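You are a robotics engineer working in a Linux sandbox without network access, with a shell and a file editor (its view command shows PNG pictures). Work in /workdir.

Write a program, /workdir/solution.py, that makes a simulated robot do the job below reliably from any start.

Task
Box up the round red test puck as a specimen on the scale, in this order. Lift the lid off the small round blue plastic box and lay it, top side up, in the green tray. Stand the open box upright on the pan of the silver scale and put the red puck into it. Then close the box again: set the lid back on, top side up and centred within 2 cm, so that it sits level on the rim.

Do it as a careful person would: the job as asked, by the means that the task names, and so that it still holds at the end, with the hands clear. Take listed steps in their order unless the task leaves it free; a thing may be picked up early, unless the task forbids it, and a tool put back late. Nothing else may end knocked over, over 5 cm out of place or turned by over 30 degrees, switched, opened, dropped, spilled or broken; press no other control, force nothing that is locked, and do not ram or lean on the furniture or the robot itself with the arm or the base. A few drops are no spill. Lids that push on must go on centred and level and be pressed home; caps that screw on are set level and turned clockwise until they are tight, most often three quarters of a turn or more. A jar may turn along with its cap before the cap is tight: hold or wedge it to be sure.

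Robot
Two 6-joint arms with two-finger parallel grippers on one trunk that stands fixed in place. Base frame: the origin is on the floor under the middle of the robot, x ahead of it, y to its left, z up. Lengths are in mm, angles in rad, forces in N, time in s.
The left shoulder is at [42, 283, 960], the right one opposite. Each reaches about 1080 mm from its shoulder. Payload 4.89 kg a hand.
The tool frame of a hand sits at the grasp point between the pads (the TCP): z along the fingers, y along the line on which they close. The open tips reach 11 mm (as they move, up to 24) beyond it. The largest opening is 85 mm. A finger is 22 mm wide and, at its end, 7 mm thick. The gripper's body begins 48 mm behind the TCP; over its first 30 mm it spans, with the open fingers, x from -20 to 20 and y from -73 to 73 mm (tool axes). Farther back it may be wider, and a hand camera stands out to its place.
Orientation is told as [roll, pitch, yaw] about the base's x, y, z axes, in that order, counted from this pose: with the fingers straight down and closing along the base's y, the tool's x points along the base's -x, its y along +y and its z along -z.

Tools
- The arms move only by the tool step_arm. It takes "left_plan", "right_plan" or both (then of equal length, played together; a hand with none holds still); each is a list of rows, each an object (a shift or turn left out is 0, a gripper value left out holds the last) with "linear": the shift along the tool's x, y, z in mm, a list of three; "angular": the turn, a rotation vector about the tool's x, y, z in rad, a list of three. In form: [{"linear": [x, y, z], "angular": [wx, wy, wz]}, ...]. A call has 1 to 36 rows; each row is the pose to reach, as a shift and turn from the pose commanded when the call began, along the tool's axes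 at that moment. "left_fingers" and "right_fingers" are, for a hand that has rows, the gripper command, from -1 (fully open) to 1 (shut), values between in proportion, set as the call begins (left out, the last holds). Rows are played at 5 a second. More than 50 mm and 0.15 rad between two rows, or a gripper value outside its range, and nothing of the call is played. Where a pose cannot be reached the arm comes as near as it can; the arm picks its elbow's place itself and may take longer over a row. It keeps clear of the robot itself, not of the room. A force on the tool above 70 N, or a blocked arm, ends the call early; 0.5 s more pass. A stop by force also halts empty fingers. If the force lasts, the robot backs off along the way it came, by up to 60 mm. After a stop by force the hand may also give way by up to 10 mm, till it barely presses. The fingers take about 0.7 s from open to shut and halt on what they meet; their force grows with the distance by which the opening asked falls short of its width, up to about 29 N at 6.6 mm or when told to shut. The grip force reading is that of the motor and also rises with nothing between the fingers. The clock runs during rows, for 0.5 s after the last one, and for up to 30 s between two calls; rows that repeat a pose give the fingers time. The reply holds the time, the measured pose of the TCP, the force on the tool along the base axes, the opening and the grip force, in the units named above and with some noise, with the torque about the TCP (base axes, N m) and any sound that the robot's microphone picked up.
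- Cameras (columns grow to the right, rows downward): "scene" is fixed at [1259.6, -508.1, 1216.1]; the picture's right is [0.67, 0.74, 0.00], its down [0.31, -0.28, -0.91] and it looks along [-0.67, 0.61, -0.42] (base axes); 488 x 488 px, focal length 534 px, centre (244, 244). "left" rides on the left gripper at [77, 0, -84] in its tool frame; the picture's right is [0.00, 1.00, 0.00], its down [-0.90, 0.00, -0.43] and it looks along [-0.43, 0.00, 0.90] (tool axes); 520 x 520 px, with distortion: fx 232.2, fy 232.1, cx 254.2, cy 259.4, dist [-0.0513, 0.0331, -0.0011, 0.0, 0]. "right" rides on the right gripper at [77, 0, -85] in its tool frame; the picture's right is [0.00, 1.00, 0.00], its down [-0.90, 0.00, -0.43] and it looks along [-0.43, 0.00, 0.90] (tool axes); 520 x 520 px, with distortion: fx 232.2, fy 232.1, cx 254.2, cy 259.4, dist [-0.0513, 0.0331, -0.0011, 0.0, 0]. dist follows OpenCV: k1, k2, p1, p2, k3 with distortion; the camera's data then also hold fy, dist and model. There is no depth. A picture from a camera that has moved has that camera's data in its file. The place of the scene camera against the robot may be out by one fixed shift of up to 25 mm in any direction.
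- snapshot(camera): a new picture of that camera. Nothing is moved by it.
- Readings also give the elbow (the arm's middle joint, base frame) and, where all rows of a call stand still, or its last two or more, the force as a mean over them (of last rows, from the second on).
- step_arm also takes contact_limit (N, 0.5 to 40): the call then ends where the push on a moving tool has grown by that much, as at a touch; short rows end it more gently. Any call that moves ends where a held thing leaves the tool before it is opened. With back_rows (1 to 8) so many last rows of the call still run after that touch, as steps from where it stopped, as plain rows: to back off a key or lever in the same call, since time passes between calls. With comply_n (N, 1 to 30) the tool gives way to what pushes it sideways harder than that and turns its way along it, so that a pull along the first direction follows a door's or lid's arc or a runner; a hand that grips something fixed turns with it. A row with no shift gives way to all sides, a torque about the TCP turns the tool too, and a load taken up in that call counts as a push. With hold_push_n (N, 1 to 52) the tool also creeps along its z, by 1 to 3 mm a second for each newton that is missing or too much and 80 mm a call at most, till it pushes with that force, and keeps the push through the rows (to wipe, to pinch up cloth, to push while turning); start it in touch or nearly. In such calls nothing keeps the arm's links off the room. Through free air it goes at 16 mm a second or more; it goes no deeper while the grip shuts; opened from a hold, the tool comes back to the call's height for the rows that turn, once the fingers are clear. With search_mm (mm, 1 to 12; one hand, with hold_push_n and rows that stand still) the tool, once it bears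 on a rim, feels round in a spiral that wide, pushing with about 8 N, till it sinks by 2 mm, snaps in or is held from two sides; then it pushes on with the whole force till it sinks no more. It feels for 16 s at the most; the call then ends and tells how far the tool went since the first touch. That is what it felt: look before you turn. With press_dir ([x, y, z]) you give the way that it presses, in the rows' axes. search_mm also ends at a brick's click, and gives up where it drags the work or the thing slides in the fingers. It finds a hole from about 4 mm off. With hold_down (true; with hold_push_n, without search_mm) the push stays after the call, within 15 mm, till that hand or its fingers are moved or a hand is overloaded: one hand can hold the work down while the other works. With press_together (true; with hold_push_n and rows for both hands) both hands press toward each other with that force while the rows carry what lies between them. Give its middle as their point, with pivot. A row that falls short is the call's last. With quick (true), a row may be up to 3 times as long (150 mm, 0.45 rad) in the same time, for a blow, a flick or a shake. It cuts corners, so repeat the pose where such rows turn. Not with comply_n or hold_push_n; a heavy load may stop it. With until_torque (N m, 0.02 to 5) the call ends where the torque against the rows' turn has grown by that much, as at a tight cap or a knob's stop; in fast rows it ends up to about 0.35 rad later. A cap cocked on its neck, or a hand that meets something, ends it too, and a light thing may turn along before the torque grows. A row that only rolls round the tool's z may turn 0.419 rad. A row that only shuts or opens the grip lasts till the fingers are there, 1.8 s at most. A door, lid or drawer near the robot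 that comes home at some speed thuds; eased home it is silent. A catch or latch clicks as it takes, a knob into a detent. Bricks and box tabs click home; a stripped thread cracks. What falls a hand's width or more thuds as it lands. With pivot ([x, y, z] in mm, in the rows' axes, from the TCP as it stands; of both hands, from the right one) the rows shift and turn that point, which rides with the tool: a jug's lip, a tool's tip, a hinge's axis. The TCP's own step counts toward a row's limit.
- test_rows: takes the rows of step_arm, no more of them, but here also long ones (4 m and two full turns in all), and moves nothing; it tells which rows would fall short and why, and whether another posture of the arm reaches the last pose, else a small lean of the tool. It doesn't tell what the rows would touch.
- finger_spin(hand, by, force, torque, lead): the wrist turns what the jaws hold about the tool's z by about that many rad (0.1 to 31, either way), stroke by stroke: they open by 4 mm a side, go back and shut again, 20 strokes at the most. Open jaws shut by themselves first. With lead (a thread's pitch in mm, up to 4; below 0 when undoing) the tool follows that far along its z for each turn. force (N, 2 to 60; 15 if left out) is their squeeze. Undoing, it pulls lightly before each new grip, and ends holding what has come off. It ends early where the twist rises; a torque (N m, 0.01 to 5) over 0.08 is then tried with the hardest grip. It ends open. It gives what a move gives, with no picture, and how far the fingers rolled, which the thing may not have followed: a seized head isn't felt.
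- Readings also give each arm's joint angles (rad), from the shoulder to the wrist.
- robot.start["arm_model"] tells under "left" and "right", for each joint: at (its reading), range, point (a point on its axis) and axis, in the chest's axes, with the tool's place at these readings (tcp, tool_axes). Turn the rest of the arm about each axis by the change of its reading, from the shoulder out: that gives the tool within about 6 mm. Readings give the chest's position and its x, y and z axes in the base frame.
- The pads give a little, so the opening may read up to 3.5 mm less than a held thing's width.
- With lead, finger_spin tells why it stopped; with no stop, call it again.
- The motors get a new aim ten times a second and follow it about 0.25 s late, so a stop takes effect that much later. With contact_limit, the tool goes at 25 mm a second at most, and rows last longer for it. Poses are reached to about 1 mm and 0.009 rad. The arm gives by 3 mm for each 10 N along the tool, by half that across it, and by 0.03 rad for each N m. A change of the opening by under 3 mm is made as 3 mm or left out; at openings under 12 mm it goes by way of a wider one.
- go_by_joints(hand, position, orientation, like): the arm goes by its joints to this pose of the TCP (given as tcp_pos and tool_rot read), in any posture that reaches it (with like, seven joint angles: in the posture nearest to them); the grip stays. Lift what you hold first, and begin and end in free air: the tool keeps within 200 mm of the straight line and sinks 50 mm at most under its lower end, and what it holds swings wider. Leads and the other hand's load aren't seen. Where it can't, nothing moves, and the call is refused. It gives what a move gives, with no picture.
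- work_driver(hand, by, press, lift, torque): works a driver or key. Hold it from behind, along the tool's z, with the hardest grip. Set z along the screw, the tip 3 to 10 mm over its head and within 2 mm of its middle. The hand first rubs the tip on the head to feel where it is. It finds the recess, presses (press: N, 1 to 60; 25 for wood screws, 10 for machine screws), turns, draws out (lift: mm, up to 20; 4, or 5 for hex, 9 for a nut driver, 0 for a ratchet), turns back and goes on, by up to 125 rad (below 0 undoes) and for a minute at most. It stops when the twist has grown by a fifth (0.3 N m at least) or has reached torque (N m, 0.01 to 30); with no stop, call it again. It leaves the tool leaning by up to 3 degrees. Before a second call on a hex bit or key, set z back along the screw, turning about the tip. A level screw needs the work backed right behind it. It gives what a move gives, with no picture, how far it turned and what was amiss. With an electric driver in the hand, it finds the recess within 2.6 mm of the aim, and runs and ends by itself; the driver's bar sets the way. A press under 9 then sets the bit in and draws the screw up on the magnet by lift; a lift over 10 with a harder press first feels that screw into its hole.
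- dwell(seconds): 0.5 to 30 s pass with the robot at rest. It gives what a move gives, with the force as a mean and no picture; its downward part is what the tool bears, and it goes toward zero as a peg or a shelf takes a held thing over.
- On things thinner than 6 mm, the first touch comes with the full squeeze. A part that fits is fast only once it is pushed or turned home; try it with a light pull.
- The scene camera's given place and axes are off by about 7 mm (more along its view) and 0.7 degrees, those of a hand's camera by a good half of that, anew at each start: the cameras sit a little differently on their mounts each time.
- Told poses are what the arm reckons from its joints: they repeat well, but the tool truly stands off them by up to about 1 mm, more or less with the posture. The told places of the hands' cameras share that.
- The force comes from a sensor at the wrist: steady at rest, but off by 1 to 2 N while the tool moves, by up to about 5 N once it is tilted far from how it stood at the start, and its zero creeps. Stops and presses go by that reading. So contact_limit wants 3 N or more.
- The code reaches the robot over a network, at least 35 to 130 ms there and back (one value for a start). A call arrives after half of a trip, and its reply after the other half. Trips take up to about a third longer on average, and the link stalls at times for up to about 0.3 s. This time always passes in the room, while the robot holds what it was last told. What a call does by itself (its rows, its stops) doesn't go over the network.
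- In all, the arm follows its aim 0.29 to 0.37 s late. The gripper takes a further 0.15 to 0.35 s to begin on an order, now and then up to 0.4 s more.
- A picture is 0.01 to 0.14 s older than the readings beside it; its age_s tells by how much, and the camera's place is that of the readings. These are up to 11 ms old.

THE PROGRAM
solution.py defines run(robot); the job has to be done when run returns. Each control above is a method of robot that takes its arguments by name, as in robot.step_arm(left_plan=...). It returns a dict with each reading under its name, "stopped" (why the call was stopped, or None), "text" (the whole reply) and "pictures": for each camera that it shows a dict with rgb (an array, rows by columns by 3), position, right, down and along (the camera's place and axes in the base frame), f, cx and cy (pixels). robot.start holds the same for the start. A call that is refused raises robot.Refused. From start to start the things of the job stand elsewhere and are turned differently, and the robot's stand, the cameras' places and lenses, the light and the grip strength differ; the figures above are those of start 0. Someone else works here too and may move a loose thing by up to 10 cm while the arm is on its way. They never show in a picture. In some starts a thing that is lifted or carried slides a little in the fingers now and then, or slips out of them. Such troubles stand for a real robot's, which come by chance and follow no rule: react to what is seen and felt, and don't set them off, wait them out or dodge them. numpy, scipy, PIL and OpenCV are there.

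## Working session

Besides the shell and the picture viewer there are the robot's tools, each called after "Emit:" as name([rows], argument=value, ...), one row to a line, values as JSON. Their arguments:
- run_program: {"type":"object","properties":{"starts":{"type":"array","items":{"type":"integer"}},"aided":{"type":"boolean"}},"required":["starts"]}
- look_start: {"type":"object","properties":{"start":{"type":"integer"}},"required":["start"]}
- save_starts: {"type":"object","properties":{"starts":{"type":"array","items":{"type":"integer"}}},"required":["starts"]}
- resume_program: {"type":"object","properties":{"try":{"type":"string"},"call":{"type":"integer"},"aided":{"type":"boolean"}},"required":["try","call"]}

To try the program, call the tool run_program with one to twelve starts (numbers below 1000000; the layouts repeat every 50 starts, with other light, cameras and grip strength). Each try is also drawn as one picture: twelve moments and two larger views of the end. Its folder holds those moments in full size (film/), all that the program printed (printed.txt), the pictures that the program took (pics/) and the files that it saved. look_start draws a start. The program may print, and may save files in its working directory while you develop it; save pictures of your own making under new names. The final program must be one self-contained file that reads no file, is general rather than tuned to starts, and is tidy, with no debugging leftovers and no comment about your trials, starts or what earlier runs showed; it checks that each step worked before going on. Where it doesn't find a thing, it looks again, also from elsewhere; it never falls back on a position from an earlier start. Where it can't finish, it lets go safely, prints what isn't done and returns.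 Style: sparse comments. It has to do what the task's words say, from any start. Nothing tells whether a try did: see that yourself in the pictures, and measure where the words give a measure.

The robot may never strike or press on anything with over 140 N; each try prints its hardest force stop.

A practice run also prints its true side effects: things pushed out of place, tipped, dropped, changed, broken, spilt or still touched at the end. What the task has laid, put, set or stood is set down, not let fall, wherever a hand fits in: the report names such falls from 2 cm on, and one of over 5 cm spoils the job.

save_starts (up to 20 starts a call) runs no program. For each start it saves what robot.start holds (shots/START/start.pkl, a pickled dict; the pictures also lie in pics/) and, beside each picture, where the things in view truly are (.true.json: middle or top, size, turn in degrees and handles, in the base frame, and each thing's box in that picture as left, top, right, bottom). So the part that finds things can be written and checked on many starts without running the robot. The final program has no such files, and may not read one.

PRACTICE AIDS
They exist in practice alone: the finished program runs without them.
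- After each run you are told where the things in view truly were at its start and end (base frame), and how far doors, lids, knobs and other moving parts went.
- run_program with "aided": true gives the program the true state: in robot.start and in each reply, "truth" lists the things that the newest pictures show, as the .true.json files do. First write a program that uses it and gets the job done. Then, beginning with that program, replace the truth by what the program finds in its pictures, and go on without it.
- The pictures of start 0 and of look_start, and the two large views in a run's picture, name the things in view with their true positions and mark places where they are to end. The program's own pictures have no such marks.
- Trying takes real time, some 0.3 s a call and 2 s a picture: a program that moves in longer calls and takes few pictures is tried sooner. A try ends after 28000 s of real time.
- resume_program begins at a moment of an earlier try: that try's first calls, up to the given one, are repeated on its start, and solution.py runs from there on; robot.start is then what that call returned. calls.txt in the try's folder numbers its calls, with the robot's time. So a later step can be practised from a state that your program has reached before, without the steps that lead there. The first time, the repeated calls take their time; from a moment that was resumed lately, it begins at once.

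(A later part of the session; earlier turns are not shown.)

```bash
cd /workdir && cat src/p1_vision.py
```

```text
"""Box up the red test puck on the scale: lid to tray, box to pan, puck in, lid on.

Lengths are in mm, angles in rad. Things are found by fitting their outlines to the pictures.
"""
from copy import copy
from dataclasses import dataclass, field
from functools import cached_property
from itertools import product

import cv2
import numpy as np
from scipy.spatial.transform import Rotation

UP = np.array([0.0, 0.0, 1.0])
OPEN_GAP = 85.0
TRAY_FLOOR, BOX_FLOOR = 4.0, 2.0        # thicknesses
TRAY_INSIDE = np.array([62.5, 52.5])    # half sizes
SCALE_SIZE = np.array([220.0, 170.0])
DISPLAY_SHIFT, PAN_SHIFT = 88.0, 18.0   # from the scale's middle, to opposite ends
FAINTEST = {"blue": 0.03, "red": 0.3, "green": 0.1}     # least hue that can still be a thing of that colour
WOOD = np.array([1.10, 1.0, 0.83])      # the table's colour in neutral light


class Trouble(Exception):
    """Something didn't work; it may be tried again."""


# ---------------------------------------------------------------- geometry

def turned(vector):
    return cv2.Rodrigues(np.asarray(vector, float))[0]


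def heading(angle):
    return np.array([np.cos(angle), np.sin(angle), 0.0])


def wrapped(angle):
    return (angle + np.pi) % (2 * np.pi) - np.pi


def apart(a, b):
    return np.linalg.norm((a - b)[..., :2], axis=-1)


def at_height(point, z):
    return np.array([point[0], point[1], z])


def ring(radius, z=0.0, count=48):
    return np.array([radius * heading(a) + z * UP for a in (np.arange(count) + 0.5) * 2 * np.pi / count])


def prism(radius, low, high, half=(0.0, 0.0)):
    """Vertices of a cylinder or, with half sizes, of a block with rounded corners."""
    points = np.vstack([ring(radius, low), ring(radius, high)])
    return points + np.sign(points) * [*half, 0]


def block(xs, ys, zs):
    return np.array(list(product(xs, ys, zs)), float)


def best(poses):
    return max((p for p in poses if p is not None), key=lambda p: p.score, default=None)


@dataclass
class Pose:
    """A frame; that of a thing sits in the middle of its underside."""
    at: np.ndarray
    axes: np.ndarray = field(default_factory=lambda: np.eye(3))
    score: float = 0.0

    def to_world(self, points):
        return points @ self.axes.T + self.at

    def to_local(self, points):
        return (points - self.at) @ self.axes

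    def carrying(self, other):
        return Pose(self.to_world(other.at), self.axes @ other.axes, other.score)

    def relative(self, other):
        return Pose(self.to_local(other.at), self.axes.T @ other.axes, other.score)

    @property
    def tilt(self):
        return np.arccos(np.clip(self.axes[2, 2], -1, 1))

    @property
    def upright(self):
        return self.tilt < 0.16

    @property
    def askew(self):
        return 0.16 <= self.tilt <= np.pi - 0.16

    @property
    def yaw(self):
        return np.arctan2(self.axes[1, 0], self.axes[0, 0])


@dataclass(eq=False)
class Shape:
    name: str
    colour: str
    radius: float
    height: float
    parts: list
    yaws: tuple = (0.0,)

    def middle(self, pose):
        return pose.to_world(self.height / 2 * UP)

    def centred(self, middle, axes, score=0.0):
        return Pose(middle - self.height / 2 * axes[:, 2], axes, score)

    def lowest(self, pose):
        return pose.to_world(self.parts[0])[:, 2].min()

    def flipped(self, pose):
        return self.centred(self.middle(pose), pose.axes * [1, -1, -1], pose.score)


LID = Shape("lid", "blue", 34.5, 10.0, [prism(34.5, 0, 10)])
BOX = Shape("box", "blue", 32.0, 30.0, [prism(32, 0, 30)])
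CLOSED_BOX = Shape("closed box", "blue", 34.5, 40.0, [prism(32, 0, 30), prism(34.5, 30, 40)])
PUCK = Shape("puck", "red", 25.0, 22.0, [prism(25, 0, 22)])
TRAY = Shape("tray", "green", 65.0, 40.0, [prism(6, 0, 40, (58.5, 48.5))], tuple(np.arange(12) * np.pi / 12))
SCALE = Shape("scale", "", 110.0, 18.0, [prism(15, 0, 18, (95, 70))])
BARE_SPOT = Shape("free spot", "", 60.0, 0.0, [])
TUMBLES = [turned(tilt * heading(angle)) for tilt, count in ((0, 1), (0.4, 6), (0.8, 10), (1.2, 12), (1.57, 11))
           for angle in np.arange(count) * 2 * np.pi / count]


def finger_reach(gap):
    """How far the tips stand beyond the TCP; they swing on a 57 mm link."""
    return np.sqrt(57.15 ** 2 - (gap / 2 - 4.9) ** 2) - 32.5


def hand_parts(gap):
    """The gripper as convex parts in the tool frame."""
    tip, y = finger_reach(gap), gap / 2
    finger = [block((-11, 11), (y, y + 8), (tip - 38, tip)),
              np.vstack([block((-8, 8), (y + 6, y + 12), (tip - 10,)),
                         block((-14, 14), (y + 4, y + 26), (tip - 42,))]),
              np.vstack([block((-20, 20), (y, y + 28), (tip - 42,)),
                         block((-20, 20), (8, 73), (-62,))])]
    return finger + [part * [1, -1, 1] for part in finger] + [block((-22, 22), (-45, 45), (-70, -50))]


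# ---------------------------------------------------------------- pictures

def told_camera(picture):
    return Pose(np.array(picture["position"], float), np.array([picture[k] for k in ("right", "down", "along")]).T)


class View:
    """A picture, its camera, and which of its pixels are clear of the hand and its load."""

    def __init__(self, picture, camera=None, gains=1.0):
        self.camera = camera or told_camera(picture)
        self.focal = np.array([picture["f"], picture.get("fy", picture["f"])])
        self.centre = np.array([picture["cx"], picture["cy"]])
        self.dist = np.array(picture.get("dist", np.zeros(5)), float)
        self.rgb = cv2.GaussianBlur((picture["rgb"] * gains).astype(np.float32), (0, 0), 0.7)
        self.clear = np.ones(self.rgb.shape[:2], np.float32)
        r, g, b = cv2.split(self.rgb)
        self.level = level = self.rgb.max(axis=2) + 10
        pink = (level > 150) & ((r - 2 * g + b) / level > 0.12) & ((r - g) / level > 0.15)
        self.masks = {"blue": ((b - g) / level > 0.06) & ((b - r) / level > 0.13),
                      "red": ((r - np.maximum(g, b)) / level > 0.42) | pink,
                      "green": (g - np.maximum(r, b)) / level > 0.15}
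        self.tints = {"blue": b - (r + g) / 2, "red": r - g, "green": g - (r + b) / 2}

    @cached_property
    def tabletop(self):
        """Brightness against the table's where a pixel has the table's hue, else 0."""
        r, g, b = cv2.split(cv2.blur(self.rgb, (3, 3)))
        warm, rosy = (r - b) / self.level, (r - g) / self.level
        likely = (self.clear > 0) & (warm > 0.12) & (warm < 0.5) & (rosy > 0)
        if not likely.any():
            return np.zeros_like(self.level)
        likely &= self.level >= 0.7 * np.percentile(self.level[likely], 90)
        alike = (np.abs(warm - np.median(warm[likely])) < 0.08) & (np.abs(rosy - np.median(rosy[likely])) < 0.05)
        return alike * self.clear * self.level / np.median(self.level[likely])

    def ideal(self, points):
        local = self.camera.to_local(points)
        return np.clip(local[..., :2] / np.maximum(local[..., 2:], 1e-3), -30, 30)

    def project(self, points):
        x, y = np.moveaxis(self.ideal(points), -1, 0)
        k1, k2, p1, p2, k3 = self.dist
        r2 = np.minimum(x * x + y * y, 4.0)
        gain = 1 + r2 * (k1 + r2 * (k2 + r2 * k3)) + 2 * (p1 * y + p2 * x)
        return np.stack([x * gain + p2 * r2, y * gain + p1 * r2], -1) * self.focal + self.centre

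    def on_plane(self, pixel, z):
        flat = ((np.asarray(pixel) - self.centre) / self.focal).reshape(1, 1, 2)
        ray = self.camera.axes @ np.append(cv2.undistortPoints(flat, np.eye(3), self.dist), 1)
        return self.camera.at + ray * (z - self.camera.at[2]) / min(ray[2], -1e-3)

    def read(self, image, points):
        return sample(image, self.project(points))

    def silhouette(self, parts, pose, grow=0):
        mask = np.zeros(self.clear.shape, np.uint8)
        for part in parts:
            corners = self.project(pose.to_world(part)).round().astype(np.int32)
            cv2.fillConvexPoly(mask, cv2.convexHull(corners), 1)
        return cv2.dilate(mask, np.ones((2 * grow + 1,) * 2, np.uint8)) > 0

    def without(self, parts, pose):
        view = copy(self)
        view.clear = np.where(self.silhouette(parts, pose, 4), np.float32(0), self.clear)
        return view


def white_balance(picture):
    """Channel gains that take out a camera's colour cast, judged by the table."""
    view = View(picture)
    wood = view.rgb[view.tabletop > 0.8]
    if len(wood) < 3000:
        return np.ones(3)
    colour = np.median(wood, axis=0)
    return np.clip(WOOD * colour[1] / colour, 0.88, 1.14)


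def sample(image, pixels):
    """The image at a list or grid of pixels; 0 outside it."""
    grid = pixels.astype(np.float32).reshape(len(pixels), -1, 2)
    values = cv2.remap(image.astype(np.float32, copy=False), grid, None, cv2.INTER_LINEAR)
    return values.reshape(pixels.shape[:-1] + image.shape[2:])


def outline(view, shape, pose, count=90):
    """Points on the shape's silhouette and their outward normals in the picture."""
    solids = [pose.to_world(part) for part in shape.parts]
    flats = [view.ideal(solid).astype(np.float32) for solid in solids]
    hulls = [cv2.convexHull(flat, returnPoints=False)[:, 0] for flat in flats]
    points, normals = [], []
    for solid, flat, hull in zip(solids, flats, hulls):
        loop = np.append(hull, hull[0])
        run = np.append(0, np.cumsum(np.linalg.norm(np.diff(flat[loop], axis=0), axis=1)))
        marks = (np.arange(count) + 0.5) * run[-1] / count
        rim = np.stack([np.interp(marks, run, solid[loop, k]) for k in range(3)], -1)
        along = view.project(np.roll(rim, -1, 0)) - view.project(np.roll(rim, 1, 0))
        normal = along[:, ::-1] * [1, -1] / (np.linalg.norm(along, axis=1)[:, None] + 1e-9)
        keep = np.ones(count, bool)
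        for other, edge in zip(flats, hulls):
            if other is not flat:
                keep &= [cv2.pointPolygonTest(other[edge], q, False) <= 0 for q in view.ideal(rim).tolist()]
        points.append(rim[keep])
        normals.append(normal[keep])
    return np.vstack(points), np.vstack(normals)


def find_edges(image, pixels, normals, reach):
    """Offset, along each normal, of the steepest fall in the image, and the size of that fall."""
    steps = np.arange(-reach - 1.5, reach + 1.6, 0.5)
    profile = sample(image, pixels[:, None] + steps[:, None] * normals[:, None])
    fall = profile[:, :-4] - profile[:, 4:]
    peak = fall[:, 1:-1].argmax(axis=1) + 1
    before, top, after = (fall[np.arange(len(peak)), peak + k] for k in (-1, 0, 1))
    fine = np.clip(0.5 * (after - before) / np.maximum(2 * top - before - after, 1e-6), -1, 1)
    return steps[peak + 2] + 0.5 * fine, top


def edge_motion(view, points, normals):
    """Pixels that each edge moves along its normal per mm of its point along x, y and z."""
    base = view.project(points)
    return np.stack([((view.project(points + 0.1 * d) - base) * normals).sum(1) for d in np.eye(3)], -1) * 10


def robust_step(jacobian, offsets, usable, slack, so_far, scale):
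    """Least-squares step that ignores outliers; slack is the prior's spread for each unknown."""
    prior = 1 / np.maximum(np.square(slack), 1e-10)
    step = np.zeros(len(prior))
    for _ in range(6):
        weights = usable / (1 + ((offsets - jacobian @ step) / scale) ** 2) ** 2
        step = np.linalg.solve(jacobian.T @ (weights[:, None] * jacobian) + np.diag(prior),
                               jacobian.T @ (weights * offsets) - prior * so_far)
    return step


def edge_terms(view, shape, pose, reach):
    """For each outline point: how its pixel moves with the pose, where its edge lies, and how well it agrees."""
    points, normals = outline(view, shape, pose)
    pixels, tint, mask = view.project(points), view.tints[shape.colour], view.masks[shape.colour]
    hue = tint / view.level
    offsets, falls = find_edges(tint, pixels, normals, reach)

    def borders(edges, margin):
        inner, outer = edges - margin * normals, edges + margin * normals
        within = sample(mask, inner) > 0.5 if reach > 4 else sample(hue, inner) > FAINTEST[shape.colour]
        return within & (sample(mask, outer) < 0.5) & (sample(hue, inner) - sample(hue, outer) > 0.03)

    shown = sample(view.clear, pixels) > 0.99
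    if shape.colour == "blue" and reach < 4:      # lid and box may overlap in the picture
        shown &= sample(mask, pixels + 4 * normals) < 0.5
    motion = edge_motion(view, points, normals)
    allowed = 0.8 + 0.015 * shape.radius * np.linalg.norm(motion, axis=1) * (1 + (shape is TRAY))
    good = shown & borders(pixels + offsets[:, None] * normals, 3) & (falls > 3)
    return (np.hstack([motion, np.cross(points - pose.at, motion)]), offsets + 0.25, allowed,
            shown, good, shown & borders(pixels, 2.5))


def fit(views, shape, pose, rise=0.0, turn=(0.0, 0.0, 0.0), drift=30.0, least=0.6):
    """Refine a pose on the colour edges; rise, turn and drift say how far its height, axes and place may stray.

    The score is the share of the visible outline that matches, if the share `least` is visible.
    """
    slack = np.array([drift, drift, rise, *turn[:2], 0.3 if shape is TRAY else turn[2]])
    total = np.zeros(6)
    for reach in (10, 8, 6, 4, 3, 3):
        terms = zip(*(edge_terms(view, shape, pose, reach) for view in views))
        jacobian, offsets, allowed, shown, good, rough = map(np.concatenate, terms)
        step = robust_step(jacobian, offsets, good, slack, total, reach / 2)
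        pose, total = Pose(pose.at + step[:3], turned(step[3:]) @ pose.axes), total + step
    exact = good & (np.abs(offsets - jacobian @ step) < allowed)
    pose.score = (0.6 * exact.sum() + 0.4 * rough.sum()) / max(shown.sum(), least * len(shown))
    return pose


def patches(view, shape):
    """The pixels of the shape's colour; the box may hold the puck."""
    mask = (view.masks[shape.colour] | (view.masks["red"] & (shape is BOX))) & (view.clear > 0)
    return cv2.morphologyEx(mask.astype(np.uint8), cv2.MORPH_CLOSE, np.ones((3, 3), np.uint8))


def coarse_match(views, shape, middle, shifts, turns):
    """For each turn, the shifted pose at which the shape's colour best fills its outline; best first."""
    signed = [(2 * patches(view, shape).astype(np.float32) - 1) * view.clear for view in views]
    poses = []
    for axes in turns:
        match = 0
        for view, image in zip(views, signed):
            rim = outline(view, shape, shape.centred(middle, axes), 32)[0] - middle
            inner, outer = (view.read(image, middle + shifts[:, None] + k * rim).mean(1) for k in (0.85, 1.15))
            match = match + (inner - outer / 2) / len(views)
        poses.append(shape.centred(middle + shifts[match.argmax()], axes, match.max()))
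    return sorted(poses, key=lambda pose: -pose.score)


def guesses(view, shape, z, near, within, turns):
    """Rough poses at about height z, one for each patch of the shape's colour that could be it."""
    _, _, stats, middles = cv2.connectedComponentsWithStats(patches(view, shape))
    for area, middle in zip(stats[1:, cv2.CC_STAT_AREA], middles[1:]):
        seed = view.on_plane(middle, z + shape.height / 2) if area >= 40 else None
        if seed is None or apart(seed, view.camera.at) > 1800 or (near is not None and apart(seed, near) > within):
            continue
        share = area / max(view.silhouette(shape.parts, shape.centred(seed, np.eye(3))).sum(), 1)
        steps = 12 if share < 1.4 else 30       # a large patch may be several things
        span = np.arange(-steps, steps + 1) * 0.1 * shape.radius
        if share > 0.15:
            pose = coarse_match([view], shape, seed, block(span, span, (0,)), turns)[0]
            if pose.score > 0.3:
                yield pose


def hollowness(view, shape, pose):
    """From -1 to 1, whether the shade changes sharply just inside the upper face's edge, as it does at a rim."""
    rings = np.array([pose.to_world(ring(shape.radius - inset, shape.height)) for inset in np.arange(1.8, 12, 1.4)])
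    shades = view.read(np.log(view.rgb[..., 2] + 10), rings)[:, (view.read(view.clear, rings) > 0.99).all(axis=0)]
    if not shades.size:
        return 0.0
    return np.clip((np.percentile(np.abs(shades[3:] - shades[:-3]).max(axis=0), 65) - 0.25) / 0.15, -1, 1)


def topness(view, shape, pose):
    """From -1 to 1, whether the upper face looks like the thing's top: the box's is hollow, the lid's plain."""
    far = np.linalg.norm(pose.at - view.camera.at) > 400
    return 0.0 if far or shape not in (LID, BOX) else hollowness(view, shape, pose) * (1 if shape is BOX else -1)


def detect(view, shape, z, near=None, within=np.inf, rise=0.0):
    """The best match of a shape that stands upright at about height z, or None."""
    turns = [turned(yaw * UP) for yaw in shape.yaws]
    poses = (fit([view], shape, guess, rise) for guess in guesses(view, shape, z, near, within, turns))
    return best(p for p in poses if p.score > 0.6 and topness(view, shape, p) >= 0)


def fit_tumbled(views, shape, rough):
    """The pose of a round thing that may lie any way; its ends aren't told apart."""
    span = np.arange(-24, 25, 6)
    starts = coarse_match(views, shape, shape.middle(rough), block(span, span, span[1:]), TUMBLES)[:6]
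    pose = best(fit(views, shape, start, 20, (0.3, 0.3, 0.3)) for start in starts + [rough])
    return shape.flipped(pose) if pose.tilt > np.pi / 2 else pose


def oriented(views, shape, pose):
    """The pose, flipped if the faces that show say so."""
    votes = 0.0
    for view in views:
        sight = view.camera.at - shape.middle(pose)
        facing = pose.axes[:, 2] @ sight / np.linalg.norm(sight)
        face = pose if facing > 0 else shape.flipped(pose)
        if shape is not PUCK:
            votes += facing ** 3 * topness(view, shape, face)
        elif pose.tilt > 1.2:       # its top has a brass pin
            votes += facing ** 3 * (0.5 - view.read(view.masks["red"], face.to_world(ring(2, shape.height, 6))).mean())
    return pose if votes >= 0 else shape.flipped(pose)


def scale_evidence(view, middle, yaw, half, cell, unseen):
    """On a level grid, how well each of the scale's four sides and a display at either end would match."""
    axes = turned(yaw * UP)
    ticks = np.arange(-half, half + 1, cell)
    grid = middle + ticks[:, None, None] * axes[:, 0] + ticks[None, :, None] * axes[:, 1]
    pixels = view.project(grid)
    r, g, b = cv2.split(sample(view.rgb, pixels))
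    shown = cv2.erode(sample(view.clear, pixels), np.ones((3, 3), np.uint8)) > 0.99
    level = r + g + b + 40

    def mean(image, length, width):
        return cv2.blur(image.astype(np.float32), (int(width / cell) | 1, int(length / cell) | 1))

    def ahead(image, distance, axis):
        return np.roll(image, -round(distance / cell), axis)

    sides = []
    for axis, sign in product((0, 1), (1, -1)):
        warmer, lighter = (ahead(a, sign * cell, axis) - ahead(a, -sign * cell, axis)
                           for a in ((r - b) / level, np.log(level)))
        edge = np.clip(warmer / 0.035, -0.3, 1) / 2 + np.clip(np.abs(lighter) / 0.2, 0, 1) / 2
        strip = (0, SCALE_SIZE[1] - 30) if axis == 0 else (SCALE_SIZE[0] - 30, 0)
        sides.append(ahead(mean(np.where(shown, edge, unseen), *strip), sign * SCALE_SIZE[axis] / 2, axis))
    green = np.where(shown, (g - r) / level, 0)
    patch, beside = mean(green, 20, 60), mean(green, 12, 60)
    display = np.clip((patch - ahead(beside, 22, 0) / 2 - ahead(beside, -22, 0) / 2) / 0.025, 0, 1)
    display *= (patch < 0.08) & (mean(shown, 56, 60) > 0.7)
    rim = int(SCALE_SIZE[0] / 2 / cell) + 2
    inner = np.s_[rim:-rim, rim:-rim]
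    return (grid[inner], np.array([side[inner] for side in sides]),
            ahead(display, DISPLAY_SHIFT, 0)[inner], ahead(display, -DISPLAY_SHIFT, 0)[inner])


def match_scale(view, middle, yaw, half, cell):
    """The best place for the scale's top at this yaw, and how clearly its x points away from the display."""
    grid, sides, front, back = scale_evidence(view, middle, yaw, half, cell, 0.35)
    score = 0.55 * sides.mean(axis=0) + 0.2 * sides.min(axis=0) + 0.25 * np.maximum(front, back)
    peak = np.unravel_index(score.argmax(), score.shape)
    return Pose(grid[peak], turned(yaw * UP), score[peak]), back[peak] - front[peak]


def detect_scale(view, table, near, within):
    """The scale's pose or None, and a vector that points to its pan's end as far as that shows."""
    middle = at_height(near, table + SCALE.height)
    top = best(match_scale(view, middle, yaw, within + 130, 5)[0] for yaw in np.radians(np.arange(0, 180, 5)))
    top, lead = max((match_scale(view, top.at, top.yaw + d, 140, 4) for d in np.radians(np.arange(-4, 5))),
                    key=lambda match: match[0].score)
    if top.score - 0.1 * abs(lead) < 0.6:
        return None, np.zeros(3)
    return Pose(top.at - SCALE.height * UP, top.axes, top.score), lead * top.axes[:, 0]


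def scale_stands(view, pose):
    """Whether all that shows of the scale's sides is still where it was."""
    _, sides, _, _ = scale_evidence(view, pose.at + SCALE.height * UP, pose.yaw, 128, 4, 0.7)
    return sides.min(axis=0).max() > 0.45


def fit_mount(picture, mount, gap):
    """A hand camera's true pose in the tool frame, from the edges of the open finger pads."""
    view = View(picture, mount)
    tip, y = finger_reach(gap), gap / 2
    edges = [((8.6, y + 1.5, tip), (8.6, y + 5, tip)), ((5, y, tip), (-5, y, tip)),
             ((-10.8, y, tip - 6), (-10.8, y, tip - 28))]
    points, normals = [], []
    for (a, b), side in product(edges, (1, -1)):
        line = np.linspace(a, b, 10) * [1, side, 1]
        first, last, pad = view.project(np.array([line[0], line[-1], [0, side * y, tip - 15]]))
        normal = (last - first)[::-1] * [1, -1] / np.linalg.norm(last - first)
        points.append(line)
        normals.append(np.tile(normal * np.sign(normal @ (first - pad)), (10, 1)))
    points, normals = np.vstack(points), np.vstack(normals)
    dark = -view.rgb.mean(axis=2)
    across, along = np.arange(-12, 12.1), np.arange(-20, 20.1, 2)
    shifts = block(across, across, along) @ mount.axes.T
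    pixels, probes = view.project(points[1::2] - shifts[:, None]), 2 * normals[1::2]
    contrast = sample(dark, pixels - probes) - sample(dark, pixels + probes)
    shift = shifts[np.argmax(np.sqrt(np.clip(contrast, 0, None)).sum(axis=1))]
    for reach in (3, 2, 2):
        offsets, falls = find_edges(dark, view.project(points - shift), normals, reach)
        jacobian = -edge_motion(view, points - shift, normals)
        step = robust_step(jacobian, offsets, falls > 12, np.full(3, 6.0), shift, 1.0)
        shift = shift + step
    hits = (falls > 12) & (np.abs(offsets - jacobian @ step) < 0.8)
    return Pose(mount.at + shift, mount.axes, hits.mean())
```

```bash
cd /workdir && cat src/p2_arm.py
```

```text
# ---------------------------------------------------------------- arms

@dataclass
class Stance:
    """A tool pose: the fingers point down and lean towards the heading yaw; the camera rides behind."""
    at: np.ndarray
    yaw: float
    lean: float = 0.0

    @property
    def tool(self):
        return Pose(self.at, turned(self.yaw * UP) @ turned([0, np.pi - self.lean, 0]))

    def moved(self, shift):
        return Stance(self.at + shift, self.yaw, self.lean)

    def at_height(self, z):
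        return Stance(at_height(self.at, z), self.yaw, self.lean)


def swing_and_yaw(tool):
    """The level rotation vector that swings the fingers from straight down, and the yaw that remains."""
    normal = np.cross(tool.axes[:, 2], UP)
    swing = normal / np.sinc(np.arccos(np.clip(-tool.axes[2, 2], -1, 1)) / np.pi)
    level = turned(-swing) @ tool.axes
    return swing, np.arctan2(-level[0, 1], level[1, 1])


class Arm:
    def __init__(self, robot, side):
        self.robot, self.side, self.reading = robot, side, robot.start
        self.load = self.grip = None        # the held shape and its pose in the tool frame
        self.mount = self.told_mount = self.tool.relative(told_camera(robot.start["pictures"][side]))
        self.gains = white_balance(robot.start["pictures"][side])
        model = robot.start["arm_model"][side]
        points, across = np.array(model["point"]), np.array(model["axis"][1])
        flat = points - np.outer(points @ across, across)
        self.base = np.array([*points[0, :2], points[1, 2]]) + robot.start["chest position"]
        self.offset = (points[5] - points[0]) @ across
        self.span = np.linalg.norm(flat[3] - flat[1]) + np.linalg.norm(flat[4] - flat[3])
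        self.link = np.linalg.norm(np.cross(points[6] - points[5], model["axis"][6]))
        self.length = abs((model["tcp"] - points[5]) @ model["axis"][6])

    @property
    def gap(self):
        return self.reading[self.side + "_finger_gap"]

    @property
    def tool(self):
        axes = Rotation.from_euler("xyz", self.reading[self.side + "_tool_rot"]).as_matrix()
        return Pose(np.array(self.reading[self.side + "_tcp_pos"], float), axes * [-1, 1, -1])

    @property
    def stance(self):
        swing, yaw = swing_and_yaw(self.tool)
        return Stance(self.tool.at, yaw, swing @ heading(yaw - np.pi / 2))

    def bearing(self, point):
        """The heading of the arm's plane when its wrist is over the point."""
        x, y, _ = point - self.base
        return np.arctan2(y, x) - np.arcsin(np.clip(self.offset / np.hypot(x, y), -1, 1))

    def twist(self, stance):
        return wrapped(stance.yaw - self.bearing(stance.at))

    def reaches(self, stance, margin=12.0):
        tool = stance.tool
        wrist = tool.at - self.length * tool.axes[:, 2]
        across = heading(self.bearing(wrist) + np.pi / 2)
        link = np.cross(tool.axes[:, 2], across)
        link /= np.linalg.norm(link)
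        stretch = np.linalg.norm(wrist - self.link * link - self.offset * across - self.base)
        return 230 < stretch < self.span - margin and -tool.axes[:, 0] @ link > np.cos(2.85)

    def drawn_in(self, stance):
        """The stance, moved towards the robot as far as it takes to reach it."""
        for _ in range(80):
            if self.reaches(stance, 6.0) or apart(stance.at, self.base) < 500:
                break
            stance = stance.moved(-5 * heading(self.bearing(stance.at)))
        return stance

    def play(self, poses, **options):
        tool = self.tool
        rows = [{"linear": tool.to_local(p.at).tolist(),
                 "angular": Rotation.from_matrix(tool.axes.T @ p.axes).as_rotvec().tolist()} for p in poses]
        self.reading = self.robot.step_arm(**{self.side + "_plan": rows}, **options)
        return self.reading["stopped"]

    def move(self, goal, pace, **options):
        """Go straight to the goal at up to pace mm a row; returns why the arm stopped early, if it did."""
        def key(tool):
            swing, yaw = swing_and_yaw(tool)
            return np.array([*tool.at, *swing, self.bearing(tool.at) + self.twist(Stance(tool.at, yaw))])

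        first, last = key(self.tool), key(goal.tool)
        turn = np.linalg.norm((last - first)[3:])
        rows = int(np.ceil(max(np.linalg.norm((last - first)[:3]) / pace, turn / 0.12, 1)))
        speeds = np.array([0.3, 0.7] + [1.0] * (rows - 2) + [0.7, 0.3] if pace > 10 else [1.0] * rows + [0.0])
        keys = first + np.outer(np.cumsum(speeds) / speeds.sum(), last - first)
        path = [Pose(k[:3], turned(k[3:6]) @ Stance(k[:3], k[6]).tool.axes) for k in keys]
        stopped = None
        for piece in np.array_split(path, int(np.ceil(max(len(path) / 36, turn / 2.5)))):
            stopped = stopped or self.play(piece, **options)
        if self.load and not self.holds(self.load):
            raise Trouble(f"the {self.load.name} slipped out of the fingers")
        return stopped

    def go(self, goal, pace=None):
        stopped = self.move(goal, pace or (25.0 if self.load else 42.0))
        if stopped or np.linalg.norm(self.tool.at - goal.at) > 8:
            raise Trouble(f"the {self.side} arm didn't get there ({stopped or 'out of reach'})")

    def feel(self, goal, pace=5.0):
        """Move slowly and stop at a touch; tells whether there was one."""
        return bool(self.move(goal, pace, contact_limit=4.5))

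    def set_gap(self, gap):
        self.play([self.tool], **{self.side + "_fingers": float(1 - 2 * gap / OPEN_GAP)})

    def holds(self, shape):
        return -7 < self.gap - 2 * shape.radius < 3

    def look(self, picture=None):
        """A view from the hand; on the way it checks the camera's mount or how the load lies."""
        picture = picture or self.robot.snapshot(camera=self.side)["pictures"][self.side]
        if self.mount.score < 0.9 and self.gap > OPEN_GAP - 2:
            mount = fit_mount(picture, self.told_mount, self.gap)
            self.mount = mount if mount.score > max(self.mount.score, 0.6) else self.mount
        view = View(picture, self.tool.carrying(self.mount), self.gains).without(hand_parts(self.gap), self.tool)
        if self.load:
            self.follow_load(View(picture, self.mount, self.gains))
            view = view.without(self.load.parts, self.tool.carrying(self.grip))
        return view

    def follow_load(self, view):
        """Between the pads a load can only slide along x and z, and swing about y."""
        def refit(dx, dz):
            return fit([view], self.load, Pose(self.grip.at + [dx, 0, dz], self.grip.axes), 10, (0, 0.1, 0))

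        if fit([view], self.load, self.grip, drift=0.7).score > 0.8:
            return
        grip = best(refit(dx, dz) for dx, dz in product((-8, 0, 8), (-6, 0, 6)))
        if grip.score > max(fit([view], self.load, self.grip, drift=0.7).score + 0.1, 0.6):
            self.grip = grip
```

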